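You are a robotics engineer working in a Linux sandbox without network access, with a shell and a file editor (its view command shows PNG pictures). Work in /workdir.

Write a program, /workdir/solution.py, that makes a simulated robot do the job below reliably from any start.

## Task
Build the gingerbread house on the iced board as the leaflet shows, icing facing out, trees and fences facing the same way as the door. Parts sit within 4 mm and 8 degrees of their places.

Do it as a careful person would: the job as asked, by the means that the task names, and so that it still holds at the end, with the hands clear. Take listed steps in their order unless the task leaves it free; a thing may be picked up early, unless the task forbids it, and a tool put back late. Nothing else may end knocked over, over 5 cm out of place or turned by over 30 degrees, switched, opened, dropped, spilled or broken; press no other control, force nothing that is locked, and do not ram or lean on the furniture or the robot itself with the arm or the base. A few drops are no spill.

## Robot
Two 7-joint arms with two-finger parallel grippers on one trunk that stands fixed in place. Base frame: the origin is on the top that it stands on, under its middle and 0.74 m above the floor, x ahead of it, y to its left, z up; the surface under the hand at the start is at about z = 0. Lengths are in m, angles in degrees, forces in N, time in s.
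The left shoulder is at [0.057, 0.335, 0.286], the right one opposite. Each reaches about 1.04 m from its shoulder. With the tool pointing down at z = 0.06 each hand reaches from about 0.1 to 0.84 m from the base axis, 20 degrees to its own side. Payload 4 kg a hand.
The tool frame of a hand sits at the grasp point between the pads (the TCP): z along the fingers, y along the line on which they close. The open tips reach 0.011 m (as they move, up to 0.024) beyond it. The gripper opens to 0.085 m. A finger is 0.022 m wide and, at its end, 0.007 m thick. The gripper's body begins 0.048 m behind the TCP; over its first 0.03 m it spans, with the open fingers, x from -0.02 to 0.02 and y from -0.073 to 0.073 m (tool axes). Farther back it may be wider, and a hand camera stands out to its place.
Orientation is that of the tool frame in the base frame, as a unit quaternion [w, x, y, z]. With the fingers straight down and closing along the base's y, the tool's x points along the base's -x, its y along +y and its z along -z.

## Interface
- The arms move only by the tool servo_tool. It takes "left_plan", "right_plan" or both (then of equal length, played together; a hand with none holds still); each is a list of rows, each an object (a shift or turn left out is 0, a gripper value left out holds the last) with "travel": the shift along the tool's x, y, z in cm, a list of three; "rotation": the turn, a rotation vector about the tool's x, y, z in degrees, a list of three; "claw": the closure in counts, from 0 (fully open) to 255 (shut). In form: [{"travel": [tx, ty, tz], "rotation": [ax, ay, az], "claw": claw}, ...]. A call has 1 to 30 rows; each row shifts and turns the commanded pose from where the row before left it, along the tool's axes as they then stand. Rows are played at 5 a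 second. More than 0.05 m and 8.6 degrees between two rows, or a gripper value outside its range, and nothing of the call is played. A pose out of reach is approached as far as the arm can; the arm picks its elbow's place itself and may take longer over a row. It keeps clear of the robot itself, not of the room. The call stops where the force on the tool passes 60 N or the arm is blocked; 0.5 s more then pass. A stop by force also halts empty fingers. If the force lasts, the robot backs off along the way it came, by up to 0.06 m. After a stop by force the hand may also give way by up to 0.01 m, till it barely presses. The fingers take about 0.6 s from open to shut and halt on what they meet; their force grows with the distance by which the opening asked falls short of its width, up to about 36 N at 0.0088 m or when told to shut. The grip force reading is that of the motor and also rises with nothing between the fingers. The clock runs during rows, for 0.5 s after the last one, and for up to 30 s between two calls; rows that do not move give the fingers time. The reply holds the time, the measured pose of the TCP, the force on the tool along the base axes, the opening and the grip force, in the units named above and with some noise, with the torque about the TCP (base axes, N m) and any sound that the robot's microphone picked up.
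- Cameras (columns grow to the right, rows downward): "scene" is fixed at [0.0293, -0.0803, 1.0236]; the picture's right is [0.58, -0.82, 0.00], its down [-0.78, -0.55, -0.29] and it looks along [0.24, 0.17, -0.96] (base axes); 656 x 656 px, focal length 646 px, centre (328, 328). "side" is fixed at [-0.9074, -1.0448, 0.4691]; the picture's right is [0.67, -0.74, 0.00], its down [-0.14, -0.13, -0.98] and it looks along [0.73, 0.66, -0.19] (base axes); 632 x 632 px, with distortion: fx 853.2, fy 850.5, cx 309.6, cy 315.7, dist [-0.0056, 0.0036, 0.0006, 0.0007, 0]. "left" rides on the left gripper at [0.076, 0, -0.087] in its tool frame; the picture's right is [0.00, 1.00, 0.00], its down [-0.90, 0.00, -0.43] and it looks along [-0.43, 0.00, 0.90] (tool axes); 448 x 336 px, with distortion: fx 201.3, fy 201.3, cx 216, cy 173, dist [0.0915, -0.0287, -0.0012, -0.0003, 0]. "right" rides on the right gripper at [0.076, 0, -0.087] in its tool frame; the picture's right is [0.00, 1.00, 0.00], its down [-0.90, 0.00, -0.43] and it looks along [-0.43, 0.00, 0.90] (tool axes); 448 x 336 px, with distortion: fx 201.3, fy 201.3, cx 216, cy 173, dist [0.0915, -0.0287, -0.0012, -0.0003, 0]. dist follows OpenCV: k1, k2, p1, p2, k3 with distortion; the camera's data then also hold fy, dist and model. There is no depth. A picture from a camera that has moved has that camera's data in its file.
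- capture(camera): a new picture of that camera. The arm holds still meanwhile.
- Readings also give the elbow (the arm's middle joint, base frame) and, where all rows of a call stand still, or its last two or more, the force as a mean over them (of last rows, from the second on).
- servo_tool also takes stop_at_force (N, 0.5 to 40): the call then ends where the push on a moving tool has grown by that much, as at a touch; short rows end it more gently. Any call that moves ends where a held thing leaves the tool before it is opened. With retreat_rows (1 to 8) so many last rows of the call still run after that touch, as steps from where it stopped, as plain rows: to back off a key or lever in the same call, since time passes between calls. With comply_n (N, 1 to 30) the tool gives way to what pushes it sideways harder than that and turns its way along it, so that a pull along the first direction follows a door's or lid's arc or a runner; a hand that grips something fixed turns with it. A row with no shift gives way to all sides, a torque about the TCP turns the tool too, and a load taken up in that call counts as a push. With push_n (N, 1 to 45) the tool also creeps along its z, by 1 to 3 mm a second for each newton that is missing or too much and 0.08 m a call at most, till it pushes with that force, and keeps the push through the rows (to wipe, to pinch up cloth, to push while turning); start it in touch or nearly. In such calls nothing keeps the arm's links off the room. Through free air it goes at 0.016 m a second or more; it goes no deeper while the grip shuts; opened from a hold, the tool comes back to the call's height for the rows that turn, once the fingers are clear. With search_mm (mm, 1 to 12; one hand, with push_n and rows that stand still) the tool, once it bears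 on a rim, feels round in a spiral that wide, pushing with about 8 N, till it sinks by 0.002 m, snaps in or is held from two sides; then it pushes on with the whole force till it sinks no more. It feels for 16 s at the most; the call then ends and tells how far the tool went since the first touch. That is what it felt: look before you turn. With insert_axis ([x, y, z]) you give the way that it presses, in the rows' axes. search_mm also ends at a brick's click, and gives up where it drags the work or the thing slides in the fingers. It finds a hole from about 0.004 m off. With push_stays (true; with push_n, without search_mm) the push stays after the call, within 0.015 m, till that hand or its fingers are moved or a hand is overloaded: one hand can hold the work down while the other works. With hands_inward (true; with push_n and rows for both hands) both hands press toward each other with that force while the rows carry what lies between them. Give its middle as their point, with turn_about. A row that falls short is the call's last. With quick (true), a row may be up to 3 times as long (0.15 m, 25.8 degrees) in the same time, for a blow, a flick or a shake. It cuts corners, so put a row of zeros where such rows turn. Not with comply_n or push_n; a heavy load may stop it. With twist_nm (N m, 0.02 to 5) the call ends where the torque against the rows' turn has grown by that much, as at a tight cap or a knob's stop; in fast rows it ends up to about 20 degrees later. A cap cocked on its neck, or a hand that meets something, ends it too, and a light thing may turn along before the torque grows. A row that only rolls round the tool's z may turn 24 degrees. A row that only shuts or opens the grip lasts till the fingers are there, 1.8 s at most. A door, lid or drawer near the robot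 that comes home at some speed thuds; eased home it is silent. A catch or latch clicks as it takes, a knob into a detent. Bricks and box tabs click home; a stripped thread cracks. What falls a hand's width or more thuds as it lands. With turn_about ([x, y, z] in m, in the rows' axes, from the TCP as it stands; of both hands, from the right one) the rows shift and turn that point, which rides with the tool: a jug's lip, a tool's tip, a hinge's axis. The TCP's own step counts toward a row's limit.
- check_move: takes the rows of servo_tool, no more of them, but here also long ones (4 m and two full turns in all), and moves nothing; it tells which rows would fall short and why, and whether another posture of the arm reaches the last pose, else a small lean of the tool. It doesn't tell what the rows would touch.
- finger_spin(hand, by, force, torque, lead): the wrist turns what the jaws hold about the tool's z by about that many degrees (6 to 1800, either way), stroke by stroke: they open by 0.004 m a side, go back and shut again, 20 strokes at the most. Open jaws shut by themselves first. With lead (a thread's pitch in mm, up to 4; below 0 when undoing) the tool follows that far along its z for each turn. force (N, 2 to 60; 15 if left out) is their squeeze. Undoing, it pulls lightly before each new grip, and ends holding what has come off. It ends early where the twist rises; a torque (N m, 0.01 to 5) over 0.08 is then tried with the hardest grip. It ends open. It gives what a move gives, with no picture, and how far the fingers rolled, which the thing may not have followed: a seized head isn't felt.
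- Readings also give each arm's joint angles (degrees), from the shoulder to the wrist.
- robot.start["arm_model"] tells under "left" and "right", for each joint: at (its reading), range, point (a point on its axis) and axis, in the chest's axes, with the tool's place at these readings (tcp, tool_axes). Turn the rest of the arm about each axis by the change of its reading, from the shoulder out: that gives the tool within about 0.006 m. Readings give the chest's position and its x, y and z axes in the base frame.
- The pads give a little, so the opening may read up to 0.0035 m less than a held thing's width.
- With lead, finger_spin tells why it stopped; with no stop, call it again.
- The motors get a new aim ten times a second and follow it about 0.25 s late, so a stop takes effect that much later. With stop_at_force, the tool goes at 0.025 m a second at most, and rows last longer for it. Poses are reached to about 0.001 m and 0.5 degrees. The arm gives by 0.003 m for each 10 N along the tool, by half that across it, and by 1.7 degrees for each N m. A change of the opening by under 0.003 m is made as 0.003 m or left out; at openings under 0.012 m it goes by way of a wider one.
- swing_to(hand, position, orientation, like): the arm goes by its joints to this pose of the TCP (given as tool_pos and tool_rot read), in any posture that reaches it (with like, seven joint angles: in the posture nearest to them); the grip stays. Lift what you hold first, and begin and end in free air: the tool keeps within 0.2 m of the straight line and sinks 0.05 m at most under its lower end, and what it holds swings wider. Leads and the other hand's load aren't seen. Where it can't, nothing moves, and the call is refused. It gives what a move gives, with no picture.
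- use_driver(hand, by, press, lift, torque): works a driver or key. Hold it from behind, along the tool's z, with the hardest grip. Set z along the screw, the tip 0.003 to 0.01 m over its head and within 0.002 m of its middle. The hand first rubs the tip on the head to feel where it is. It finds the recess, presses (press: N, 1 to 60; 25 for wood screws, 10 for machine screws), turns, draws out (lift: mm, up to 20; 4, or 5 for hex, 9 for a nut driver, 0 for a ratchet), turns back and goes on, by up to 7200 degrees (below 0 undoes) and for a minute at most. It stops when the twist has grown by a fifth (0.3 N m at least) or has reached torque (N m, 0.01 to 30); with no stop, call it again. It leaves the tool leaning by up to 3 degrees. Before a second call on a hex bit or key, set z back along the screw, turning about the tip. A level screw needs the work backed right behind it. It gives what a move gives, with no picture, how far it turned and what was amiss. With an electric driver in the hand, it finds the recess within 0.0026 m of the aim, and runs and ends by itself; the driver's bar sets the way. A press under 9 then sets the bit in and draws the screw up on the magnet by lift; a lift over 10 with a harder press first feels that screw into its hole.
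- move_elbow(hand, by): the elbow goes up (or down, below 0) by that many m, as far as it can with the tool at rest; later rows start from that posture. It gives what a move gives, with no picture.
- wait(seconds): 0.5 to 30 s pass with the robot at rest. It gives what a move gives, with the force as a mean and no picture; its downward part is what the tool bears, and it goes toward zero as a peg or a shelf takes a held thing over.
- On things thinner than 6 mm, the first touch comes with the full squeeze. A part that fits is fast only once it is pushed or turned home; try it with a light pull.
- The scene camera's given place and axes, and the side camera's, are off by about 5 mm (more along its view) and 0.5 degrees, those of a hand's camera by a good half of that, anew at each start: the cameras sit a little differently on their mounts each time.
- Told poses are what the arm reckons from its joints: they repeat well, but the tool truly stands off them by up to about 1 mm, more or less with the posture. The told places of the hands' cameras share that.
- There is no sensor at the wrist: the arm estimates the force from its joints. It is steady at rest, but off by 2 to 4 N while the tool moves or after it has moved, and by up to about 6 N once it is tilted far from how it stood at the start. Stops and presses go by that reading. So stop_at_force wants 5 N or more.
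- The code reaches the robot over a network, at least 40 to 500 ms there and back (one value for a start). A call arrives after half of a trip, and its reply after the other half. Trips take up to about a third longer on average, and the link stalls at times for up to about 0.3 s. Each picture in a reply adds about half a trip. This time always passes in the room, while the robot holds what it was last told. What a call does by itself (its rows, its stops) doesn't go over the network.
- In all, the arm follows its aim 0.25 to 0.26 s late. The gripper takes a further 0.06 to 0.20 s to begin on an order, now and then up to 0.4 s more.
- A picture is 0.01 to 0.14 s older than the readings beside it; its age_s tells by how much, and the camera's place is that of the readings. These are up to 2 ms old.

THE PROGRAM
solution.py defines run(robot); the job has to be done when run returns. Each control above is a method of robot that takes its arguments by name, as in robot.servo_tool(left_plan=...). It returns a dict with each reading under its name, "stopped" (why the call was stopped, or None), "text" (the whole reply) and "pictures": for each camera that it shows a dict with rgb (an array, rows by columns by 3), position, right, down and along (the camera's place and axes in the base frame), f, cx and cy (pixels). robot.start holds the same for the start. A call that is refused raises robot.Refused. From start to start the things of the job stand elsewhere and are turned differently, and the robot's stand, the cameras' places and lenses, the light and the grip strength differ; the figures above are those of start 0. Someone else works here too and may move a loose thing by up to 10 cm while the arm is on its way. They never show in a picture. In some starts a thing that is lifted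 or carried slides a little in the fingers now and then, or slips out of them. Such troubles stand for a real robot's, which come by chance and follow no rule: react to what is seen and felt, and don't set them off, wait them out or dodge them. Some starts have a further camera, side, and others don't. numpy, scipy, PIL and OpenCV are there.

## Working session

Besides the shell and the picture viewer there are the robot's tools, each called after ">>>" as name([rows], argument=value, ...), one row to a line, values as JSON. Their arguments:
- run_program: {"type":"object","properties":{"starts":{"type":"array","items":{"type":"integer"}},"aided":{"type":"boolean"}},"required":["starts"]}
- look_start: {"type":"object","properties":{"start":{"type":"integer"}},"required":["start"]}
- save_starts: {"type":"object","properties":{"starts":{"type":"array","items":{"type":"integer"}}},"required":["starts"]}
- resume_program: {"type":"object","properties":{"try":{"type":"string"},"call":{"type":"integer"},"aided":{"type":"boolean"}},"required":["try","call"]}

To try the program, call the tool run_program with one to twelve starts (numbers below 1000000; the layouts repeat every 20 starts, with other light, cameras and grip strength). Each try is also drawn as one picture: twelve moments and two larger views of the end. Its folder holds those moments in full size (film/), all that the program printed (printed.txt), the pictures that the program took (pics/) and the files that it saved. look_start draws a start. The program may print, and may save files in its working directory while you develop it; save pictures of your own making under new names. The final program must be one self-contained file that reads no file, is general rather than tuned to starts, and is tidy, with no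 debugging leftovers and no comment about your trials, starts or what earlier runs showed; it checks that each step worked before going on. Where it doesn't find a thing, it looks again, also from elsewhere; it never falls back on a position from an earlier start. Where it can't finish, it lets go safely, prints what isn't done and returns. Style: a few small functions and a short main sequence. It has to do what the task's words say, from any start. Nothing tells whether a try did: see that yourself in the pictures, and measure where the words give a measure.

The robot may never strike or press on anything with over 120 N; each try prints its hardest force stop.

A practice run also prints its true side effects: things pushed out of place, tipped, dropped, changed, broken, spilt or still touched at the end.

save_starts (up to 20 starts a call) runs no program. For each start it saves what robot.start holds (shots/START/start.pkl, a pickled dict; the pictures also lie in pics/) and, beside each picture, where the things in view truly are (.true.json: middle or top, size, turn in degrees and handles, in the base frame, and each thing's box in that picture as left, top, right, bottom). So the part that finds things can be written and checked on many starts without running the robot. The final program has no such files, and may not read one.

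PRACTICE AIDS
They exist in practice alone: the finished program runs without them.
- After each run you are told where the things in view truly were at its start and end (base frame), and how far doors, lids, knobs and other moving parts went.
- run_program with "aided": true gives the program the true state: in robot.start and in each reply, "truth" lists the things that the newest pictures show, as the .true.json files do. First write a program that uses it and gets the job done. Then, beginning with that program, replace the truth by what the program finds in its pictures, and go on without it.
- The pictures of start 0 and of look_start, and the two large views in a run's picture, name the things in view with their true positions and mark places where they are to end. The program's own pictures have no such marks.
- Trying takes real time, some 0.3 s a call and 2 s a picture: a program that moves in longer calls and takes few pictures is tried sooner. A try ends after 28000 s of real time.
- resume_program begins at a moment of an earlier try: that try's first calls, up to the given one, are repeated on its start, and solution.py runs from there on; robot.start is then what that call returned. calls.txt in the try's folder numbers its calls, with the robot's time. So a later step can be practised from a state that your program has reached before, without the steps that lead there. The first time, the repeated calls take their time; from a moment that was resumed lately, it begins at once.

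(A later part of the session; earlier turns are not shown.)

>>> run_program(starts=[201,206,208,195,196,197,198,199])

```text
start 201: the program ran to its end; ended at 1536 s after 708 calls; force stops 0; side effects: none; picture: runs/083_start201/film.png
truly, at the start (base frame, m): iced board middle [0.239, -0.138, 0.009], turned -88.0 degrees; door gable middle [0.371, 0.052, 0.059], turned -94.0 degrees; window gable middle [0.381, 0.192, 0.059], turned -94.0 degrees; gingerbread wall middle [0.321, 0.196, 0.038], turned -94.0 degrees; biscuit tree middle [0.289, -0.318, 0.041], turned -85.0 degrees; biscuit fence middle [0.232, -0.352, 0.025], turned -85.0 degrees; gingerbread wall middle [0.311, 0.056, 0.038], turned -94.0 degrees; biscuit tree middle [0.296, -0.394, 0.041], turned -85.0 degrees; biscuit fence middle [0.241, -0.451, 0.025], turned -85.0 degrees; red lollipop middle [0.393, -0.328, 0.008], turned -68.0 degrees; roof slab middle [0.056, 0.182, 0.012], turned -15.0 degrees; roof slab middle [0.184, 0.031, 0.012], turned -77.0 degrees; biscuit chimney middle [0.404, -0.4, 0.019], turned -86.0 degrees; gingerbread leaflet middle [0.529, -0.13, 0.133], turned -90.0 degrees; biscuit rack middle [0.346, 0.124, 0.009], turned -94.0 degrees; chilled dough log middle [0.315, -0.55, 0.04], turned -90.0 degrees
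truly, at the end (base frame, m): iced board middle [0.239, -0.137, 0.009], turned -88.0 degrees; door gable middle [0.228, -0.137, 0.059], turned -88.0 degrees; window gable middle [0.319, -0.135, 0.059], turned 91.0 degrees; gingerbread wall middle [0.275, -0.178, 0.038], turned 2.0 degrees; biscuit tree middle [0.185, -0.073, 0.041], turned -88.0 degrees; biscuit fence middle [0.143, -0.087, 0.025], turned -88.0 degrees; gingerbread wall middle [0.273, -0.095, 0.038], turned -178.0 degrees; biscuit tree middle [0.189, -0.205, 0.041], turned -88.0 degrees; biscuit fence middle [0.146, -0.191, 0.025], turned -89.0 degrees; red lollipop middle [0.188, -0.165, 0.04], turned 45.0 degrees; roof slab middle [0.275, -0.171, 0.098], turned 91.0 degrees; roof slab middle [0.272, -0.102, 0.098], turned -89.0 degrees; biscuit chimney middle [0.273, -0.136, 0.128], turned -89.0 degrees; piston rod middle [0.175, -0.64, 0.05], turned -90.0 degrees; star disc middle [0.175, -0.568, 0.033], turned -90.0 degrees; clear barrel middle [0.315, -0.64, 0.05], turned -90.0 degrees
The house is built.

start 206: the program ran to its end; ended at 1295 s after 714 calls; force stops 0; side effects: none; picture: runs/083_start206/film.png
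truly, at the start (base frame, m): iced board middle [0.4, -0.019, 0.009], turned -88.0 degrees; door gable middle [0.468, 0.196, 0.059], turned -94.0 degrees; window gable middle [0.478, 0.336, 0.059], turned -94.0 degrees; gingerbread wall middle [0.418, 0.34, 0.038], turned -94.0 degrees; biscuit tree middle [0.39, -0.171, 0.041], turned -83.0 degrees; biscuit fence middle [0.334, -0.206, 0.025], turned -83.0 degrees; gingerbread wall middle [0.408, 0.2, 0.038], turned -94.0 degrees; biscuit tree middle [0.4, -0.246, 0.041], turned -83.0 degrees; biscuit fence middle [0.347, -0.305, 0.025], turned -83.0 degrees; red lollipop middle [0.515, -0.367, 0.008], turned -70.0 degrees; roof slab middle [0.208, 0.293, 0.012], turned 158.0 degrees; roof slab middle [0.275, 0.15, 0.012], turned -93.0 degrees; biscuit chimney middle [0.224, -0.209, 0.019], turned 50.0 degrees; biscuit rack middle [0.37, -0.252, 0.009], turned -83.0 degrees; biscuit rack middle [0.443, 0.268, 0.009], turned -94.0 degrees; gingerbread leaflet middle [0.628, 0.01, 0.133], turned -90.0 degrees
truly, at the end (base frame, m): iced board middle [0.4, -0.019, 0.009], turned -88.0 degrees; door gable middle [0.39, -0.019, 0.059], turned -88.0 degrees; window gable middle [0.48, -0.017, 0.059], turned 92.0 degrees; gingerbread wall middle [0.436, -0.06, 0.038], turned 2.0 degrees; biscuit tree middle [0.346, 0.045, 0.041], turned -88.0 degrees; biscuit fence middle [0.304, 0.03, 0.025], turned -88.0 degrees; gingerbread wall middle [0.434, 0.023, 0.038], turned -178.0 degrees; biscuit tree middle [0.351, -0.087, 0.041], turned -88.0 degrees; biscuit fence middle [0.308, -0.074, 0.025], turned -88.0 degrees; red lollipop middle [0.349, -0.047, 0.04], turned 62.0 degrees; roof slab middle [0.437, -0.052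, 0.098], turned 91.0 degrees; roof slab middle [0.433, 0.016, 0.098], turned -89.0 degrees; biscuit chimney middle [0.435, -0.018, 0.128], turned 91.0 degrees; piston rod middle [0.275, -0.54, 0.05], turned -90.0 degrees; star disc middle [0.275, -0.468, 0.033], turned -90.0 degrees; parts holder middle [0.275, -0.5, 0.016], turned -90.0 degrees
The house is built.

start 208: the program ran to its end; ended at 1352 s after 669 calls; force stops 0; side effects: none; picture: runs/083_start208/film.png
truly, at the start (base frame, m): iced board middle [0.362, -0.119, 0.009], turned -89.0 degrees; door gable middle [0.464, 0.089, 0.059], turned -91.0 degrees; window gable middle [0.466, 0.229, 0.059], turned -91.0 degrees; gingerbread wall middle [0.406, 0.23, 0.038], turned -91.0 degrees; biscuit tree middle [0.415, -0.282, 0.041], turned -90.0 degrees; biscuit fence middle [0.355, -0.31, 0.025], turned -90.0 degrees; gingerbread wall middle [0.404, 0.09, 0.038], turned -91.0 degrees; biscuit tree middle [0.415, -0.358, 0.041], turned -90.0 degrees; biscuit fence middle [0.355, -0.41, 0.025], turned -90.0 degrees; red lollipop middle [0.195, -0.311, 0.008], turned -103.0 degrees; roof slab middle [0.185, 0.227, 0.012], turned -18.0 degrees; roof slab middle [0.134, 0.051, 0.012], turned 63.0 degrees; biscuit chimney middle [0.484, -0.28, 0.019], turned -174.0 degrees; biscuit rack middle [0.435, 0.16, 0.009], turned -91.0 degrees; biscuit rack middle [0.385, -0.36, 0.009], turned -90.0 degrees; gingerbread leaflet middle [0.617, -0.173, 0.133], turned -91.0 degrees
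truly, at the end (base frame, m): iced board middle [0.362, -0.119, 0.009], turned -89.0 degrees; door gable middle [0.352, -0.12, 0.059], turned -89.0 degrees; window gable middle [0.442, -0.118, 0.059], turned 91.0 degrees; gingerbread wall middle [0.398, -0.16, 0.038], turned 1.0 degrees; biscuit tree middle [0.309, -0.055, 0.041], turned -89.0 degrees; biscuit fence middle [0.267, -0.069, 0.025], turned -88.0 degrees; gingerbread wall middle [0.397, -0.076, 0.038], turned -179.0 degrees; biscuit tree middle [0.312, -0.186, 0.041], turned -88.0 degrees; biscuit fence middle [0.269, -0.172, 0.025], turned -89.0 degrees; red lollipop middle [0.31, -0.147, 0.04], turned 75.0 degrees; roof slab middle [0.397, -0.153, 0.098], turned 91.0 degrees; roof slab middle [0.396, -0.084, 0.098], turned 91.0 degrees; biscuit chimney middle [0.397, -0.119, 0.128], turned 91.0 degrees; piston rod middle [0.275, -0.64, 0.05], turned -90.0 degrees; star disc middle [0.275, -0.568, 0.033], turned -90.0 degrees; parts holder middle [0.275, -0.6, 0.016], turned -90.0 degrees
The house is built.

start 195: the program ran to its end; ended at 1168 s after 665 calls; force stops 0; side effects: none; picture: runs/083_start195/film.png
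truly, at the start (base frame, m): iced board middle [0.336, -0.081, 0.009], turned -84.0 degrees; door gable middle [0.413, 0.135, 0.059], turned -88.0 degrees; window gable middle [0.408, 0.275, 0.059], turned -88.0 degrees; gingerbread wall middle [0.348, 0.273, 0.038], turned -88.0 degrees; biscuit tree middle [0.363, -0.258, 0.041], turned -86.0 degrees; biscuit fence middle [0.305, -0.29, 0.025], turned -86.0 degrees; gingerbread wall middle [0.353, 0.133, 0.038], turned -88.0 degrees; biscuit tree middle [0.368, -0.333, 0.041], turned -86.0 degrees; biscuit fence middle [0.312, -0.39, 0.025], turned -86.0 degrees; red lollipop middle [0.406, -0.283, 0.008], turned -153.0 degrees; roof slab middle [0.17, 0.221, 0.012], turned -142.0 degrees; roof slab middle [0.149, 0.101, 0.012], turned -95.0 degrees; biscuit chimney middle [0.188, -0.312, 0.019], turned 147.0 degrees; gingerbread leaflet middle [0.579, -0.08, 0.133], turned -90.0 degrees; biscuit rack middle [0.38, 0.204, 0.009], turned -88.0 degrees; biscuit rack middle [0.338, -0.338, 0.009], turned -86.0 degrees
truly, at the end (base frame, m): iced board middle [0.336, -0.081, 0.009], turned -84.0 degrees; door gable middle [0.326, -0.081, 0.059], turned -85.0 degrees; window gable middle [0.416, -0.073, 0.059], turned 95.0 degrees; gingerbread wall middle [0.374, -0.119, 0.038], turned 5.0 degrees; biscuit tree middle [0.277, -0.02, 0.041], turned -85.0 degrees; biscuit fence middle [0.237, -0.038, 0.025], turned -84.0 degrees; gingerbread wall middle [0.367, -0.036, 0.038], turned -174.0 degrees; biscuit tree middle [0.291, -0.152, 0.041], turned -84.0 degrees; biscuit fence middle [0.247, -0.141, 0.025], turned -84.0 degrees; red lollipop middle [0.287, -0.112, 0.04], turned 131.0 degrees; roof slab middle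 [0.374, -0.111, 0.098], turned 95.0 degrees; roof slab middle [0.367, -0.043, 0.098], turned -85.0 degrees; biscuit chimney middle [0.371, -0.077, 0.128], turned 95.0 degrees; piston rod middle [0.225, -0.59, 0.05], turned -90.0 degrees; star disc middle [0.225, -0.518, 0.033], turned -90.0 degrees; parts holder middle [0.225, -0.55, 0.016], turned -90.0 degrees
The house is built.

start 196: the program ran to its end; ended at 1417 s after 671 calls; force stops 0; side effects: none; picture: runs/083_start196/film.png
truly, at the start (base frame, m): iced board middle [0.39, -0.044, 0.009], turned -91.0 degrees; door gable middle [0.454, 0.165, 0.059], turned -92.0 degrees; window gable middle [0.46, 0.305, 0.059], turned -92.0 degrees; gingerbread wall middle [0.4, 0.308, 0.038], turned -92.0 degrees; biscuit tree middle [0.467, -0.194, 0.041], turned -90.0 degrees; biscuit fence middle [0.407, -0.222, 0.025], turned -90.0 degrees; gingerbread wall middle [0.394, 0.168, 0.038], turned -92.0 degrees; biscuit tree middle [0.466, -0.27, 0.041], turned -90.0 degrees; biscuit fence middle [0.406, -0.322, 0.025], turned -90.0 degrees; red lollipop middle [0.313, -0.324, 0.008], turned -138.0 degrees; roof slab middle [0.255, 0.315, 0.012], turned -149.0 degrees; roof slab middle [0.217, 0.149, 0.012], turned -78.0 degrees; biscuit chimney middle [0.195, -0.222, 0.019], turned -53.0 degrees; biscuit rack middle [0.427, 0.237, 0.009], turned -92.0 degrees; gingerbread leaflet middle [0.627, -0.051, 0.133], turned -89.0 degrees; biscuit rack middle [0.436, -0.272, 0.009], turned -90.0 degrees
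truly, at the end (base frame, m): iced board middle [0.39, -0.044, 0.009], turned -91.0 degrees; door gable middle [0.38, -0.044, 0.059], turned -91.0 degrees; window gable middle [0.47, -0.046, 0.059], turned 89.0 degrees; gingerbread wall middle [0.424, -0.087, 0.038], turned -1.0 degrees; biscuit tree middle [0.34, 0.024, 0.041], turned -91.0 degrees; biscuit fence middle [0.298, 0.011, 0.025], turned -91.0 degrees; gingerbread wall middle [0.427, -0.004, 0.038], turned 179.0 degrees; biscuit tree middle [0.336, -0.109, 0.041], turned -91.0 degrees; biscuit fence middle [0.295, -0.093, 0.025], turned -92.0 degrees; red lollipop middle [0.338, -0.069, 0.04], turned 87.0 degrees; roof slab middle [0.424, -0.079, 0.098], turned -91.0 degrees; roof slab middle [0.427, -0.01, 0.098], turned -91.0 degrees; biscuit chimney middle [0.425, -0.045, 0.128], turned -91.0 degrees; piston rod middle [0.275, -0.54, 0.05], turned -90.0 degrees; star disc middle [0.275, -0.468, 0.033], turned -90.0 degrees; parts holder middle [0.275, -0.5, 0.016], turned -90.0 degrees
The house is built.

start 197: the program ran to its end; ended at 1540 s after 697 calls; force stops 0; side effects: none; picture: runs/083_start197/film.png
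truly, at the start (base frame, m): iced board middle [0.361, -0.039, 0.009], turned 90.0 degrees; door gable middle [0.436, 0.171, 0.059], turned -95.0 degrees; window gable middle [0.447, 0.311, 0.059], turned -95.0 degrees; gingerbread wall middle [0.387, 0.316, 0.038], turned -95.0 degrees; biscuit tree middle [0.336, -0.202, 0.041], turned -87.0 degrees; biscuit fence middle [0.278, -0.233, 0.025], turned -87.0 degrees; gingerbread wall middle [0.376, 0.176, 0.038], turned -95.0 degrees; biscuit tree middle [0.34, -0.278, 0.041], turned -87.0 degrees; biscuit fence middle [0.283, -0.333, 0.025], turned -87.0 degrees; red lollipop middle [0.186, -0.069, 0.008], turned -96.0 degrees; roof slab middle [0.252, 0.349, 0.012], turned -40.0 degrees; roof slab middle [0.145, 0.097, 0.012], turned 172.0 degrees; biscuit chimney middle [0.423, -0.343, 0.019], turned 70.0 degrees; biscuit rack middle [0.412, 0.244, 0.009], turned -95.0 degrees; gingerbread leaflet middle [0.599, 0.007, 0.133], turned -87.0 degrees; biscuit rack middle [0.31, -0.282, 0.009], turned -87.0 degrees
truly, at the end (base frame, m): iced board middle [0.361, -0.039, 0.009], turned 90.0 degrees; door gable middle [0.371, -0.04, 0.059], turned 89.0 degrees; window gable middle [0.281, -0.038, 0.059], turned -91.0 degrees; gingerbread wall middle [0.327, 0.003, 0.038], turned 180.0 degrees; biscuit tree middle [0.413, -0.106, 0.041], turned 90.0 degrees; biscuit fence middle [0.454, -0.093, 0.025], turned 90.0 degrees; gingerbread wall middle [0.327, -0.081, 0.038], turned 0.0 degrees; biscuit tree middle [0.413, 0.026, 0.041], turned 90.0 degrees; biscuit fence middle [0.455, 0.011, 0.025], turned 90.0 degrees; red lollipop middle [0.413, -0.014, 0.04], turned -135.0 degrees; roof slab middle [0.327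, -0.005, 0.098], turned -91.0 degrees; roof slab middle [0.326, -0.073, 0.098], turned 89.0 degrees; biscuit chimney middle [0.325, -0.039, 0.128], turned 89.0 degrees; piston rod middle [0.275, -0.54, 0.05], turned -90.0 degrees; star disc middle [0.275, -0.468, 0.033], turned -90.0 degrees; parts holder middle [0.275, -0.5, 0.016], turned -90.0 degrees
The house is built.

start 198: the program ran to its end; ended at 1536 s after 832 calls; force stops 0; side effects: gin fence1 broken; picture: runs/083_start198/film.png
truly, at the start (base frame, m): iced board middle [0.39, -0.131, 0.009], turned -98.0 degrees; door gable middle [0.46, 0.107, 0.059], turned -95.0 degrees; window gable middle [0.472, 0.247, 0.059], turned -95.0 degrees; gingerbread wall middle [0.412, 0.252, 0.038], turned -95.0 degrees; biscuit tree middle [0.448, -0.32, 0.041], turned -90.0 degrees; biscuit fence middle [0.388, -0.348, 0.025], turned -90.0 degrees; gingerbread wall middle [0.4, 0.113, 0.038], turned -95.0 degrees; biscuit tree middle [0.448, -0.396, 0.041], turned -90.0 degrees; biscuit fence middle [0.388, -0.448, 0.025], turned -90.0 degrees; red lollipop middle [0.291, -0.36, 0.008], turned 130.0 degrees; roof slab middle [0.175, 0.224, 0.012], turned 179.0 degrees; roof slab middle [0.158, -0.003, 0.012], turned -127.0 degrees; biscuit chimney middle [0.177, -0.314, 0.019], turned 47.0 degrees; biscuit rack middle [0.418, -0.398, 0.009], turned -90.0 degrees; gingerbread leaflet middle [0.63, -0.116, 0.133], turned -89.0 degrees; chilled dough log middle [0.415, -0.55, 0.04], turned -90.0 degrees
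truly, at the end (base frame, m): iced board middle [0.39, -0.131, 0.009], turned -98.0 degrees; door gable middle [0.38, -0.129, 0.059], turned -98.0 degrees; window gable middle [0.469, -0.143, 0.059], turned 82.0 degrees; gingerbread wall middle [0.419, -0.177, 0.038], turned -8.0 degrees; biscuit tree middle [0.348, -0.058, 0.041], turned -98.0 degrees; biscuit fence middle [0.305, -0.065, 0.025], turned -98.0 degrees; gingerbread wall middle [0.43, -0.094, 0.038], turned 172.0 degrees; biscuit tree middle [0.329, -0.189, 0.041], turned -98.0 degrees; biscuit fence middle [-8.453, 7.747, -60.721], turned -89.0 degrees; red lollipop middle [0.335, -0.15, 0.04], turned 51.0 degrees; roof slab middle [0.419, -0.17, 0.098], turned -99.0 degrees; roof slab middle [0.43, -0.102, 0.098], turned -99.0 degrees; biscuit chimney middle [0.425, -0.136, 0.128], turned 81.0 degrees; piston rod middle [0.275, -0.64, 0.05], turned -90.0 degrees; star disc middle [0.275, -0.568, 0.033], turned -90.0 degrees; parts holder middle [0.275, -0.6, 0.016], turned -90.0 degrees
right fence: the fingers missed the fence
right fence: no right fence is to be found
right fence: no right fence is to be found
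right fence: no right fence is to be found
right fence: no right fence is to be found
right fence: no right fence is to be found
Not done: right fence

start 199: the program ran to its end; ended at 1219 s after 671 calls; force stops 0; side effects: none; picture: runs/083_start199/film.png
truly, at the start (base frame, m): iced board middle [0.399, -0.038, 0.009], turned -89.0 degrees; door gable middle [0.455, 0.176, 0.059], turned -98.0 degrees; window gable middle [0.474, 0.315, 0.059], turned -98.0 degrees; gingerbread wall middle [0.415, 0.323, 0.038], turned -98.0 degrees; biscuit tree middle [0.415, -0.182, 0.041], turned -90.0 degrees; biscuit fence middle [0.355, -0.21, 0.025], turned -90.0 degrees; gingerbread wall middle [0.395, 0.185, 0.038], turned -98.0 degrees; biscuit tree middle [0.415, -0.258, 0.041], turned -90.0 degrees; biscuit fence middle [0.355, -0.31, 0.025], turned -90.0 degrees; red lollipop middle [0.236, -0.383, 0.008], turned 136.0 degrees; roof slab middle [0.28, 0.329, 0.012], turned 100.0 degrees; roof slab middle [0.274, 0.128, 0.012], turned -71.0 degrees; biscuit chimney middle [0.17, -0.195, 0.019], turned -98.0 degrees; biscuit rack middle [0.435, 0.25, 0.009], turned -98.0 degrees; biscuit rack middle [0.385, -0.26, 0.009], turned -90.0 degrees; gingerbread leaflet middle [0.629, -0.03, 0.133], turned -90.0 degrees
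truly, at the end (base frame, m): iced board middle [0.399, -0.038, 0.009], turned -89.0 degrees; door gable middle [0.389, -0.038, 0.059], turned -89.0 degrees; window gable middle [0.479, -0.037, 0.059], turned 91.0 degrees; gingerbread wall middle [0.434, -0.079, 0.038], turned 1.0 degrees; biscuit tree middle [0.346, 0.027, 0.041], turned -89.0 degrees; biscuit fence middle [0.304, 0.013, 0.025], turned -89.0 degrees; gingerbread wall middle [0.434, 0.004, 0.038], turned -179.0 degrees; biscuit tree middle [0.348, -0.105, 0.041], turned -89.0 degrees; biscuit fence middle [0.306, -0.091, 0.025], turned -89.0 degrees; red lollipop middle [0.348, -0.065, 0.04], turned 60.0 degrees; roof slab middle [0.435, -0.072, 0.098], turned 90.0 degrees; roof slab middle [0.433, -0.003, 0.098], turned -90.0 degrees; biscuit chimney middle [0.433, -0.038, 0.128], turned -90.0 degrees; piston rod middle [0.275, -0.54, 0.05], turned -90.0 degrees; star disc middle [0.275, -0.468, 0.033], turned -90.0 degrees; parts holder middle [0.275, -0.5, 0.016], turned -90.0 degrees
The house is built.
```

```bash
cd /workdir/runs/083_start198; ls; ls pics | wc -l; cat printed.txt; wc -l calls.txt; sed -n 1,5p calls.txt | cut -c1-400; grep -n "scene" calls.txt | cut -c1-100 | head -20
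```

```text
calls.txt
film
film.png
pics
printed.txt
solution.py
462
right fence: the fingers missed the fence
right fence: no right fence is to be found
right fence: no right fence is to be found
right fence: no right fence is to be found
right fence: no right fence is to be found
right fence: no right fence is to be found
Not done: right fence
832 calls.txt
1 1.3 s capture
2 3.1 s servo_tool
3 4.3 s servo_tool
4 4.4 s capture
5 4.6 s capture
```

View /workdir/runs/083_start198/film.png

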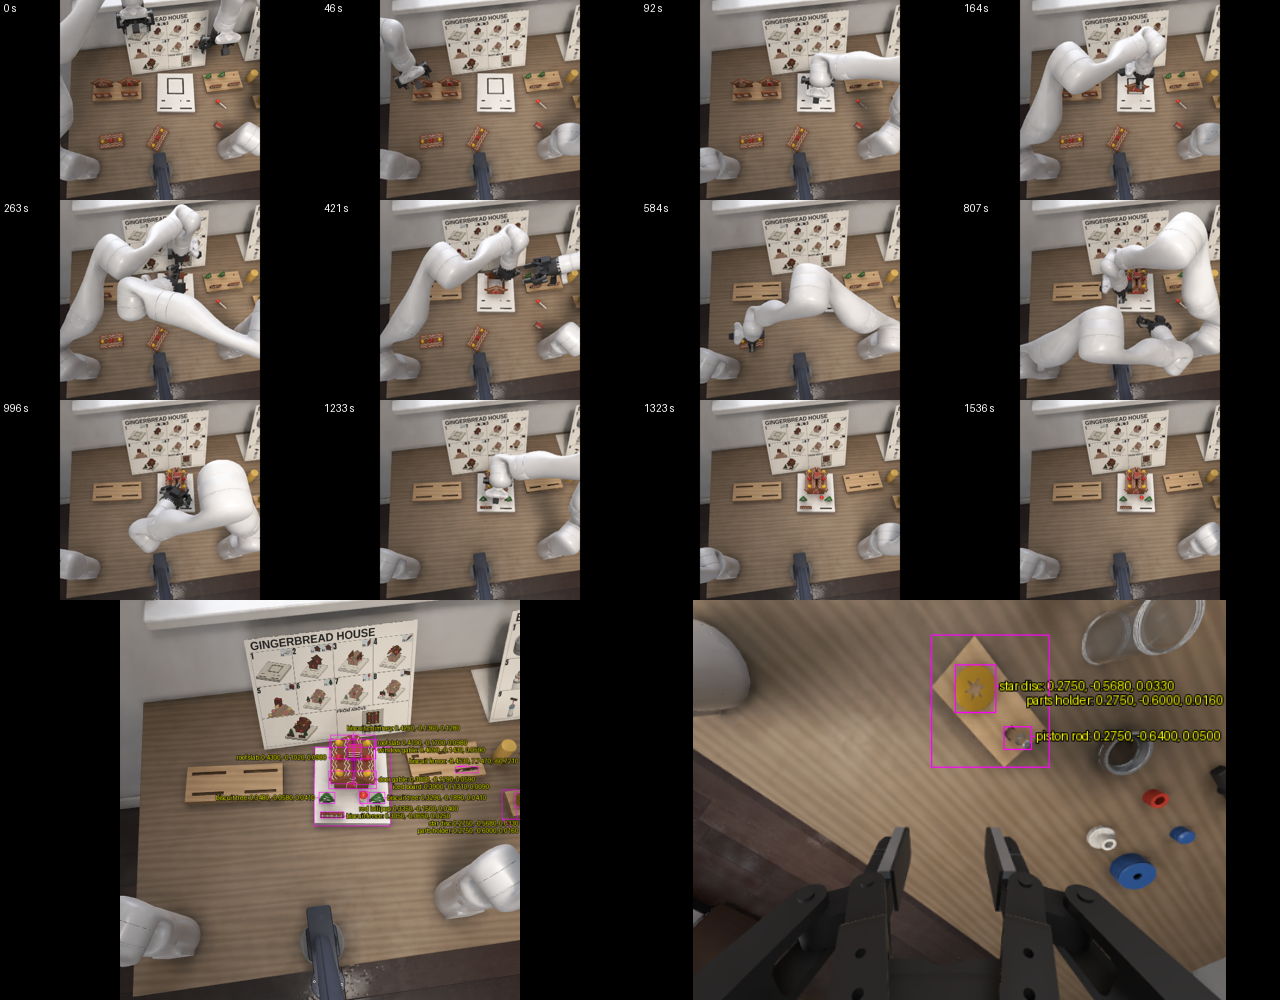

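```bash
cd /workdir/runs/083_start198; awk '$2>1200 && $2<1345' calls.txt | awk '{printf "%s:%s:%s ", $1,$2,substr($4,1,3)}'; echo; ls pics | grep png | tail -90 | head -30 | tr '\n' ' '; cat /workdir/dev/pm.py; cat /workdir/dev/dbg.py
```

```text
653:1201.4:swi 654:1201.5:cap 655:1203.6:swi 656:1203.7:cap 657:1208.4:swi 658:1208.5:cap 659:1211.0:swi 660:1211.1:cap 661:1214.0:swi 662:1216.6:swi 663:1218.7:swi 664:1218.8:cap 665:1221.5:swi 666:1221.6:cap 667:1232.7:swi 668:1232.8:cap 669:1236.1:swi 670:1236.2:cap 671:1238.9:swi 672:1239.0:cap 673:1244.4:swi 674:1244.5:cap 675:1247.0:swi 676:1247.1:cap 677:1250.0:swi 678:1250.1:cap 679:1254.4:ser 680:1256.0:ser 681:1257.4:swi 682:1259.8:swi 683:1262.7:swi 684:1263.5:ser 685:1263.6:cap 686:1265.3:ser 687:1268.5:swi 688:1270.4:ser 689:1270.5:cap 690:1274.7:swi 691:1274.8:cap 692:1277.6:swi 693:1277.7:cap 694:1280.4:swi 695:1280.5:cap 696:1284.5:swi 697:1284.6:cap 698:1290.8:swi 699:1290.9:cap 700:1293.4:swi 701:1296.8:swi 702:1296.9:cap 703:1301.9:swi 704:1302.0:cap 705:1305.6:swi 706:1305.7:cap 707:1308.5:swi 708:1308.6:cap 709:1310.8:swi 710:1310.9:cap 711:1314.8:swi 712:1314.9:cap 713:1320.3:swi 714:1320.4:cap 715:1323.0:swi 716:1323.0:cap 717:1327.0:ser 718:1328.7:ser 719:1330.0:swi 720:1333.1:swi 721:1336.1:swi 722:1336.2:cap 723:1337.8:ser 724:1341.0:swi 725:1342.2:ser 726:1342.3:cap 
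589_left.png 596_right.png 601_right.png 618_right.png 619_left.png 621_right.png 622_left.png 628_right.png 629_left.png 631_right.png 632_left.png 635_right.png 636_left.png 647_right.png 652_right.png 701_left.png 705_left.png 707_left.png 709_left.png 711_left.png 713_left.png 715_left.png 719_right.png 721_right.png 724_right.png 726_right.png 728_right.png 730_right.png 732_right.png 734_scene.png import sys,cv2,numpy as np
run=sys.argv[1]; cols=int(sys.argv[2]); sc=float(sys.argv[3]); ims=[]
import glob
for n in sys.argv[4:]:
    f=glob.glob(f'/workdir/runs/{run}/pics/{int(n):03d}_*.png')[0]; im=cv2.imread(f); im=cv2.resize(im,(int(448*sc),int(336*sc)),interpolation=cv2.INTER_CUBIC)
    cv2.putText(im,f.split('/')[-1][:-4],(5,18),0,.6,(0,255,255),2); ims.append(im)
while len(ims)%cols: ims.append(ims[0]*0)
cv2.imwrite('/workdir/v/a.png',np.vstack([np.hstack(ims[i:i+cols]) for i in range(0,len(ims),cols)]))


import pickle, time
np.set_printoptions(precision=2, suppress=True, linewidth=220)
LOG, FITS, STATE = [], [], {"t": 0, "truth": [], "calls": 0}
STOP_AT_TROUBLE = False
def show(T): return '%s ypr %s' % ((T[:3, 3] * 1000).round(1), Rotation.from_matrix(T[:3, :3]).as_euler('ZYX', degrees=True).round(1))
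Match.__repr__ = lambda m: "%s %d/%d" % (m.pose is not None and show(m.pose), m.met, m.due)
def say(*a):
    line = ' '.join(map(str, ('%4.0f #%d p%d' % (STATE["t"], STATE["calls"], len(LOG)), *a)))
    open('say.txt', 'a').write(line + '\n')
    if any(k in line for k in ('!!', 'MISSING', 'cpu', 'FELT')): print(line[:110], flush=True)
NAMES = {id(s): n for n, s in list(globals().items()) if isinstance(s, Shape)}
def body(b): return (NAMES.get(id(b.shape)) or [g for g in range(100) if gripper(g) is b.shape][0], b.pose.copy())
def keep(shot, tag):
    shot.index = len(LOG)
    LOG.append(dict(tag=tag, told=shot.told, png=cv2.imencode('.png', shot.rgb.astype(np.uint8))[1], focal=shot.focal, centre=shot.centre, dist=shot.dist,
                    hands=[body(b) for b in shot.hands], balls=shot.balls, room=[body(b) for b in STATE["site"].room.pieces()] if "site" in STATE else []))
def note_fit(shots, part, guess, pose, room):
    FITS.append(dict(shots=[s.index for s in shots], nudges=[s.nudge for s in shots], part=NAMES[id(part)], guess=guess, pose=pose, board=room.board.pose.copy(), pieces=[body(b) for b in room.pieces()]))
def dump(site):
    cams = dict(scene=site.camera, left=site.arms[0].camera, right=site.arms[1].camera)
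    pickle.dump(dict(shots=LOG, fits=FITS, cams={k: (c.mount, c.white) for k, c in cams.items()}, fixed=[body(b) for b in site.room.fixed], board=site.room.board and site.room.board.pose,
                     clutter=site.room.clutter and site.room.clutter.data.astype(np.float32)), open('log.pkl', 'wb'))
    say("cpu %.0f" % time.process_time())
def heard(arm):
    r = arm.reply; STATE["t"] = r["time"]
    lines = [l for l in r["text"].splitlines() if "heard" in l or "out of reach" in l]
    if lines or r["stopped"]: say("  !!", arm.side, r["stopped"], lines)
import os
RESUME = os.environ.get("RESUME") or None
def unbody(b): return Body(globals()[b[0]], b[1])
def wrap(robot):
    class Spy:
        def __getattr__(self, name):
            f = getattr(robot, name)
            if name not in ("servo_tool", "capture", "swing_to", "wait"): return f
            def call(**k):
                STATE["calls"] += 1
                r = f(**k)
                if "truth" in r: STATE["truth"] = merge(r["truth"], STATE["truth"])
                return r
            return call
    spy = Spy(); spy.start = robot.start
    if RESUME:
        STATE["saved"] = pickle.load(open(RESUME, 'rb')); STATE["calls"] = STATE["saved"]["calls"]
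        spy.start = {**STATE["saved"]["start"], **{k: v for k, v in spy.wait(seconds=0.5).items() if k != "pictures"}}
    STATE["start"] = {k: v for k, v in spy.start.items()}; STATE["truth"] = spy.start.get("truth", [])
    return spy
def merge(new, old):
    keep_old = [u for u in old if not any(t["name"] == u["name"] for t in new) or (sum(t["name"] == u["name"] for t in new) < sum(t["name"] == u["name"] for t in old)
                and min(norm(np.subtract(t["centre"], u["centre"])) for t in new if t["name"] == u["name"]) == max(min(norm(np.subtract(t["centre"], v["centre"])) for t in new if t["name"] == u["name"]) for v in old if v["name"] == u["name"]))]
    return new + keep_old
def save_state(site):
    r = site.room
    if r.clutter is None: return
    pickle.dump(dict(start=STATE["start"], calls=STATE["calls"], claws=[a.claw for a in site.arms], clutter=r.clutter.data.astype(np.float32),
                     cams=[(c.mount, c.white) for c in (site.camera, site.arms[0].camera, site.arms[1].camera)], shares=[b.share for b in r.loose],
                     **{k: [body(b) for b in v] for k, v in dict(loose=r.loose, built=r.built, fixed=r.fixed[1:], two=[r.board, r.unseen]).items()}), open('state%d.pkl' % len(r.built), 'wb'))
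def begin(site, steps):
    STATE["site"] = site
    if RESUME:
        def restore():
            d, r = STATE["saved"], site.room
            r.loose, r.built, more, (r.board, r.unseen) = [[unbody(b) for b in d[k]] for k in ("loose", "built", "fixed", "two")]
            r.fixed += more; r.clutter = cKDTree(d["clutter"])
            for b, s in zip(r.loose, d["shares"]): b.share = s
            for c, (m, w) in zip((site.camera, site.arms[0].camera, site.arms[1].camera), d["cams"]): c.mount, c.white = m, w
            for a, c in zip(site.arms, d["claws"]): a.claw = c
            for b, s in zip(r.built, steps): b.step = s
            del steps[:len(r.built)]
            del steps[LIMIT:]
        restore(); site.surveyed = site.up_to_date = True
LIMIT = 12
def error(site, piece):
    ts = [t for t in STATE["truth"] if piece.shape.name.split()[-1] in t["name"]]
    if not ts: return ''
    t = min(ts, key=lambda t: norm(piece.middle - t["centre"]))
    return 'err %s tilt %s' % (((piece.middle - t["centre"]) * 1000).round(1), t.get("tilt"))
def state(arm, tag=''):
    r = arm.reply
    say('    [%s] %s F=%s gap=%.1f grip=%.1f' % (tag, show(inv(arm.aim) @ arm.tool), r[arm.side + '_wrist_force'], arm.gap * 1000, arm.grip))
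def audit(site):
    ts = STATE["truth"]; b = [t for t in ts if t["name"] == "iced board"]
    if not b: return ''
    B = shift(*b[0]["centre"][:2], 0.018) @ turn("z", b[0]["yaw"]); out = []
    for step in leaflet_steps()[:len(site.room.built)]:
        c = carry(B @ step.seat, step.part.middle)
        t = min([t for t in ts if step.part.name.split()[-1] in t["name"]], key=lambda t: norm(c - t["centre"]))
        out.append('%s%s/%s' % (step.part.name[:2], ((t["centre"] - c) * 1000).round().astype(int), t["tilt"]))
    return ' '.join(out)
```

```bash
cd /workdir/runs/083_start198; awk '$1>600 && $1<654' calls.txt | awk '{printf "%s:%s:%s ", $1,$2,substr($4,1,3)}'; echo; cd ../../dev; python pm.py 083_start198 3 1.0 647 652 719 721 728 730; ls /workdir/runs/083_start198/film
```

```text
601:1136.4:ser 602:1138.0:ser 603:1139.0:ser 604:1140.0:ser 605:1141.0:ser 606:1142.0:ser 607:1143.0:ser 608:1144.0:ser 609:1145.0:ser 610:1146.0:ser 611:1147.0:ser 612:1148.0:ser 613:1149.0:ser 614:1150.0:ser 615:1151.0:ser 616:1152.0:ser 617:1153.0:ser 618:1154.0:ser 619:1155.0:ser 620:1156.0:ser 621:1157.0:ser 622:1158.0:ser 623:1159.0:ser 624:1160.0:ser 625:1161.0:ser 626:1162.0:ser 627:1163.0:ser 628:1164.0:ser 629:1165.0:ser 630:1166.0:ser 631:1167.0:ser 632:1168.0:ser 633:1169.0:ser 634:1170.0:ser 635:1171.1:wai 636:1172.2:wai 637:1173.3:wai 638:1174.4:wai 639:1175.4:ser 640:1177.0:ser 641:1178.3:ser 642:1181.5:swi 643:1184.8:swi 644:1187.5:swi 645:1188.4:ser 646:1188.5:cap 647:1190.1:ser 648:1193.3:swi 649:1194.5:ser 650:1194.6:cap 651:1198.0:swi 652:1198.1:cap 653:1201.4:swi 
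00_0s.png
01_46s.png
02_92s.png
03_164s.png
04_263s.png
05_421s.png
06_584s.png
07_807s.png
08_996s.png
09_1233s.png
10_1323s.png
11_1536s.png
```

View /workdir/v/a.png

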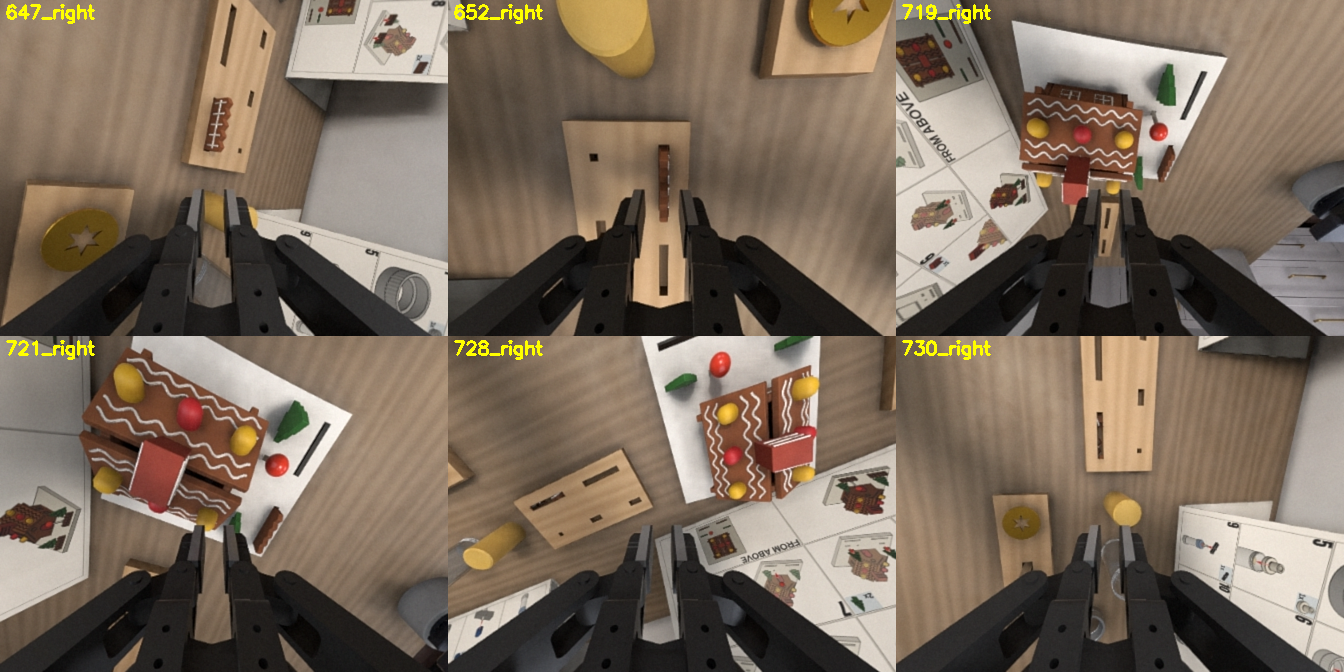

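```bash
cd /workdir/runs/083_start198; awk '$1>530 && $1<604' calls.txt | awk '{printf "%s:%s:%s ", $1,$2,substr($4,1,3)}'; echo; cd ../..; grep -h "pinch" runs/081_*/say.txt | wc -l; ls dev/*.py | tr '\n' ' '; grep -n "FENCE" dev/p1_geom.py; grep -n "class Grip" -A22 dev/p1_geom.py
```

```text
531:982.4:cap 532:983.8:ser 533:983.9:cap 534:984.0:cap 535:985.4:ser 536:988.8:ser 537:988.9:cap 538:989.1:cap 539:991.9:swi 540:994.3:swi 541:996.4:ser 542:1005.9:swi 543:1007.5:ser 544:1007.6:cap 545:1022.8:ser 546:1024.2:ser 547:1036.6:swi 548:1038.2:ser 549:1038.3:cap 550:1040.6:ser 551:1041.6:ser 552:1042.6:ser 553:1043.6:ser 554:1044.6:ser 555:1045.6:ser 556:1047.2:ser 557:1049.0:ser 558:1052.6:swi 559:1054.2:ser 560:1056.7:ser 561:1062.0:swi 562:1067.1:swi 563:1070.8:swi 564:1073.2:ser 565:1073.3:cap 566:1073.5:cap 567:1075.3:ser 568:1075.4:cap 569:1075.5:cap 570:1076.5:ser 571:1077.3:ser 572:1078.1:ser 573:1078.9:ser 574:1081.3:ser 575:1081.4:cap 576:1081.6:cap 577:1082.8:ser 578:1082.9:cap 579:1083.0:cap 580:1084.2:ser 581:1085.4:ser 582:1085.5:cap 583:1085.7:cap 584:1088.7:ser 585:1091.8:swi 586:1096.0:swi 587:1099.9:swi 588:1101.1:ser 589:1103.1:ser 590:1108.2:swi 591:1113.3:swi 592:1114.5:ser 593:1114.7:cap 594:1124.6:ser 595:1126.0:ser 596:1130.4:swi 597:1132.0:ser 598:1132.1:cap 599:1134.3:ser 600:1135.4:ser 601:1136.4:ser 602:1138.0:ser 603:1139.0:ser 
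336
dev/ba.py dev/base.py dev/chk.py dev/col.py dev/dbg.py dev/e1.py dev/e10.py dev/e11.py dev/e12.py dev/e13.py dev/e14.py dev/e15.py dev/e16.py dev/e17.py dev/e18.py dev/e19.py dev/e2.py dev/e20.py dev/e21.py dev/e22.py dev/e23.py dev/e24.py dev/e25.py dev/e26.py dev/e27.py dev/e3.py dev/e4.py dev/e5.py dev/e6.py dev/e7.py dev/e8.py dev/e9.py dev/f2.py dev/face.py dev/final_v1.py dev/final_v2.py dev/final_v3.py dev/final_v4.py dev/final_v5.py dev/final_v6.py dev/final_v7.py dev/last_build.py dev/lib.py dev/lm.py dev/ls2.py dev/ls3.py dev/mk.py dev/mk116.py dev/mk121.py dev/mont.py dev/p1_geom.py dev/p2_see.py dev/p3_arm.py dev/p4_site.py dev/p5_plan.py dev/p6_work.py dev/pc.py dev/pin.py dev/plot.py dev/pm.py dev/ps.py dev/r.py dev/sim.py dev/strip.py dev/sub.py dev/t1.py dev/t10.py dev/t11.py dev/t115.py dev/t116.py dev/t12.py dev/t13.py dev/t155.py dev/t156.py dev/t157.py dev/t2.py dev/t20.py dev/t21.py dev/t22.py dev/t23.py dev/t24.py dev/t25.py dev/t26.py dev/t27.py dev/t28.py dev/t3.py dev/t30.py dev/t31.py dev/t32.py dev/t33.py dev/t34.py dev/t35.py dev/t36.py dev/t37.py dev/t38.py dev/t39.py dev/t4.py dev/t40.py dev/t41.py dev/t42.py dev/t43.py dev/t5.py dev/t55.py dev/t56.py dev/t57.py dev/t58.py dev/t59.py dev/t6.py dev/t60.py dev/t61.py dev/t62.py dev/t63.py dev/t64.py dev/t65.py dev/t66.py dev/t67.py dev/t68.py dev/t69.py dev/t7.py dev/t70.py dev/t8.py dev/t80.py dev/t81.py dev/t82.py dev/t83.py dev/t84.py dev/t9.py dev/tl.py dev/tl2.py dev/tl3.py dev/unused.py dev/vb.py dev/vf.py dev/vis0.py dev/vr.py dev/x1.py 305:FENCE = Plate("fence", [(30, 0), (30, 33), (24, 38), (18, 33), (12, 38), (6, 33), (0, 38)],
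```

```bash
cd /workdir; sed -n 255,345p dev/p1_geom.py; cat > solution.py <<'EOF'
def run(robot):
    def rd(tag, r):
        print(tag, r["time"], r["right_finger_gap"], r["right_finger_force"], r["right_wrist_force"], r["right_ft_torque"], r["right_tool_pos"], r["stopped"] if "stopped" in r else "", [l for l in r["text"].splitlines() if "heard" in l])
    rd("start", robot.start)
    robot.capture(camera="right")
    w = 0.007
    for gap in (w, w + .005, w - .002 / 3, w + .006, w - .002 / 3):
        c = round(255 * (1 - gap / 0.085))
        rd(c, robot.servo_tool(right_plan=[{"claw": c}]))
        robot.capture(camera="right")
EOF
grep -h "pinch" runs/081_start188/say.txt | head -50
```

```text
    ball = 57 * MM * UP

    def __init__(self):
        rest = shift(z=11 * MM) @ turn("y", 82) @ shift(z=-57 * MM)
        prisms = [Prism(circle(11, 0, 57), 22, "red", 10.5), Prism(circle(3), 47, "white", 0.3, shift(z=23.5 * MM) @ LYING)]
        ball = Hold((0, 0, 11), 22, both_ways(10, 22, 29, 37, 44, 52, 59, 66), rest=rest)
        stick = [Hold((-x, 0, 10 - x / 7), 6, both_ways(10, 20, 35), cost=x / 19, rest=rest) for x in (28, 39, 50)]
        ends = [Hold((-23, -lean / 10, 7), 68, [lean], cost=3, heading=90, rest=rest) for lean in both_ways(10, 20, 30)]
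        askew = [Hold((0, 0, 11), 22, both_ways(15, 30, 45), cost=2, heading=heading, rest=rest) for heading in (25, -25)]
        super().__init__("lollipop", prisms, [ball], stick + askew + ends, 12, rest)

    def probes(self):
        ring = np.insert(circle(MM), 0, 0, 1)
        stick, side = np.outer(np.linspace(4, 39, 8) * MM, UP), np.resize([(0, 9 * MM, 0), (0, -9 * MM, 0)], (8, 3))
        inside, outside = np.r_[self.ball + 6 * ring, stick], np.r_[self.ball + 17 * ring, stick + side]
        return inside, outside, np.repeat(["red", "white"], [len(ring), len(stick)])

    def rim(self, eye):
        centre = self.ball
        side = unit(np.cross(eye, UP))
        below = unit(np.cross(centre - eye, side))
        angles = np.radians(np.arange(40, 321, 14))[:, None]
        ball = np.cos(angles) * below * -np.sign(below[2]) + np.sin(angles) * side
        stick = [(z * MM * UP + 3 * MM * s * side, s * side, UP) for z in range(2, 44, 2) for s in (1, -1)]
        end = unit(np.cross(side, UP)) * np.sign(np.cross(side, UP) @ eye) * np.sign(eye[2])
        tip = [(2.2 * MM * unit(end + t * side), -UP, np.cross(UP, unit(end + t * side))) for t in (-0.5, 0, 0.5)]
        rows = np.r_[np.stack([centre + 11 * MM * ball, ball, np.cross(ball, unit(centre - eye))], 1), stick, tip]
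        return (*rows.transpose(1, 0, 2), np.where(np.arange(len(rows)) < len(ball), "red", "any"))


class Wall(Plate):
    """Between the gables its outline is brown on brown, so the bars of its two windows count as edges too."""

    def __init__(self):
        super().__init__("wall", [(41, 0), (41, 64)], [(0, 48)])
        x, z, steps = np.array([1.0, 0, 0]), UP, (-7, -5, -3, 3, 5, 7)
        self.bars = np.array([((np.array([middle, -3.8, 36]) + bar * across + step * along) * MM, across, along)
                              for middle in (-19.3, 19.3) for across, along, pitch in ((x, z, 10), (z, x, 11))
                              for bar in (-pitch, 0, pitch) for step in steps]).transpose(1, 0, 2)

    def rim(self, eye):
        outline = super().rim(eye)
        if unit(eye - self.middle)[1] > -0.55:
            return outline
        return [np.concatenate(pair) for pair in zip(outline, (*self.bars, np.full(self.bars.shape[1], "icing")))]


GABLE = Plate("gable", [(45, 0), (45, 46), (56.5, 56.5), (61.3, 62.2), (56.6, 66.2), (52, 61), (0, 104.7)], [(0, 82)])
WALL = Wall()
TREE = Plate("tree", [(9, 0), (9, 18), (21, 18), (14, 35), (16, 35), (9, 51), (11, 51), (0, 70)], [(0, 48), (0, 56)], "green")
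FENCE = Plate("fence", [(30, 0), (30, 33), (24, 38), (18, 33), (12, 38), (6, 33), (0, 38)],
              [(0, 28), (0, 34), (-12, 34), (12, 34)])
SLAB = Part("roof slab",
            [Prism(rectangle(-59, 59, 0, 7), 66, "brown"), gumdrop(-42, "yellow"), gumdrop(0, "red"), gumdrop(42, "yellow")],
            [Hold((0, 0, 4), 66, both_ways(15, 30, 45), 2.2)],
            [Hold((0, 0, 8), 17, both_ways(12, 24), 8.5, 2, heading) for heading in (0, 45, 90, 135)])
CHIMNEY = Part("chimney", [Prism([(0, 13), (16, 0), (16, 38), (-16, 38), (-16, 0)], 22, "red")],
               [Hold((0, 0, 27), 22, both_ways(15, 30, 45), 16), Hold((0, 0, 27), 32, both_ways(15, 30, 45), 16, 0.3, 90)])
LOLLIPOP = Lollipop()
BOARD = iced_board()
LEAFLET = leaflet()
WINDOW_WALL = Shape(Prism([(193, 0), (400, 0), (400, 1200), (150, 1200), (150, 280), (193, 280)], 3000), step=900)
UNSEEN = Shape(Prism([(-900, 0), (400, 0), (400, 280), (130, 280), (35, 115), (-900, 115)], 3000), step=900)
POST = Shape(Prism(circle(58), 70, place=shift(z=0.035) @ LYING),
             Prism([(-110, 60), (78, 60), (78, 112), (10, 112), (-120, 900), (-170, 900)], 52), step=900)


def reach_of_tips(gap):
    """How far the finger tips stand beyond the TCP at this opening."""
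    return np.sqrt(0.05715 ** 2 - (gap / 2 - 0.0049) ** 2) - 0.0332


@lru_cache(None)
def gripper(gap_mm):
    """Fingers, links and palm in the tool frame."""
    y, z = gap_mm / 2, reach_of_tips(gap_mm * MM) / MM
    finger = [(y, z), (y, z - 38), (y - 1, z - 56), (y + 28, z - 60), (y + 30, z - 47), (y + 13, z - 22),
              (y + 12, z - 7), (y + 7, z)]
    inner = [(y, z - 42), (5, -78), (21, -78), (y + 16, z - 42)]
    outer = [(y + 20, z - 52), (min(y + 28, 52), -96), (63, -100), (66, -84), (y + 32, z - 51)]
    prisms = [Prism(rectangle(-44, 44, -150, -70), 70, place=turn("z", 90))]
    for side in (90, -90):
        prisms += [Prism(outline, width, place=turn("z", side)) for outline, width in ((finger, 22), (inner, 39), (outer, 28))]
    shape = Shape(*prisms, step=7)
    shape.skin = np.r_[shape.skin, shape.filling(0.013)]
    shape.skin = shape.skin[shape.skin[:, 2] > -0.105]
    return shape


@dataclass(eq=False)
class Body:
 117 #54 p20     pinch 0.0006666666666666666 0.0068 0.9
 119 #56 p20     pinch 0.0006666666666666666 0.0068 2.6
 180 #91 p32     pinch 0.0006666666666666666 0.0071 0.0
 183 #93 p32     pinch 0.0006666666666666666 0.0071 0.6
 185 #95 p32     pinch 0.0006666666666666666 0.0071 2.7
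 273 #140 p44     pinch 0.0006666666666666666 0.0071 4.1
 346 #184 p56     pinch 0.0006666666666666666 0.0071 0.1
 348 #186 p56     pinch 0.0006666666666666666 0.0068 1.1
 349 #188 p56     pinch 0.0006666666666666666 0.0068 2.7
 466 #247 p71     pinch 0.0006666666666666666 0.066 0.3
 468 #249 p71     pinch 0.0006666666666666666 0.066 0.0
 470 #251 p71     pinch 0.0006666666666666666 0.066 0.0
 472 #253 p71     pinch 0.0006666666666666666 0.066 0.0
 474 #255 p71     pinch 0.0006666666666666666 0.066 0.1
 476 #257 p71     pinch 0.0006666666666666666 0.066 0.0
 478 #259 p71     pinch 0.0006666666666666666 0.066 0.1
 480 #261 p71     pinch 0.0006666666666666666 0.066 0.1
 481 #263 p71     pinch 0.0006666666666666666 0.066 0.2
 483 #265 p71     pinch 0.0006666666666666666 0.066 0.0
 485 #267 p71     pinch 0.001 0.066 3.0
 562 #311 p81     pinch 0.0006666666666666666 0.066 0.1
 564 #313 p81     pinch 0.0006666666666666666 0.066 0.1
 566 #315 p81     pinch 0.0006666666666666666 0.066 0.0
 568 #317 p81     pinch 0.0006666666666666666 0.066 0.1
 570 #319 p81     pinch 0.0006666666666666666 0.066 0.1
 572 #321 p81     pinch 0.0006666666666666666 0.066 0.2
 574 #323 p81     pinch 0.0006666666666666666 0.066 0.0
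 576 #325 p81     pinch 0.0006666666666666666 0.066 0.0
 578 #327 p81     pinch 0.0006666666666666666 0.066 0.1
 580 #329 p81     pinch 0.0006666666666666666 0.066 0.1
 582 #331 p81     pinch 0.001 0.066 2.5
 659 #381 p94     pinch 0.0006666666666666666 0.0221 3.4
 733 #418 p104     pinch 0.0006666666666666666 0.0068 3.4
 798 #459 p116     pinch 0.0006666666666666666 0.0068 0.1
 800 #461 p116     pinch 0.0006666666666666666 0.0068 3.1
1057 #577 p142     pinch 0.0006666666666666666 0.0068 2.8
1168 #625 p154     pinch 0.0006666666666666666 0.0071 0.1
1170 #627 p154     pinch 0.0006666666666666666 0.0068 1.3
1172 #629 p154     pinch 0.0006666666666666666 0.0068 2.7
```

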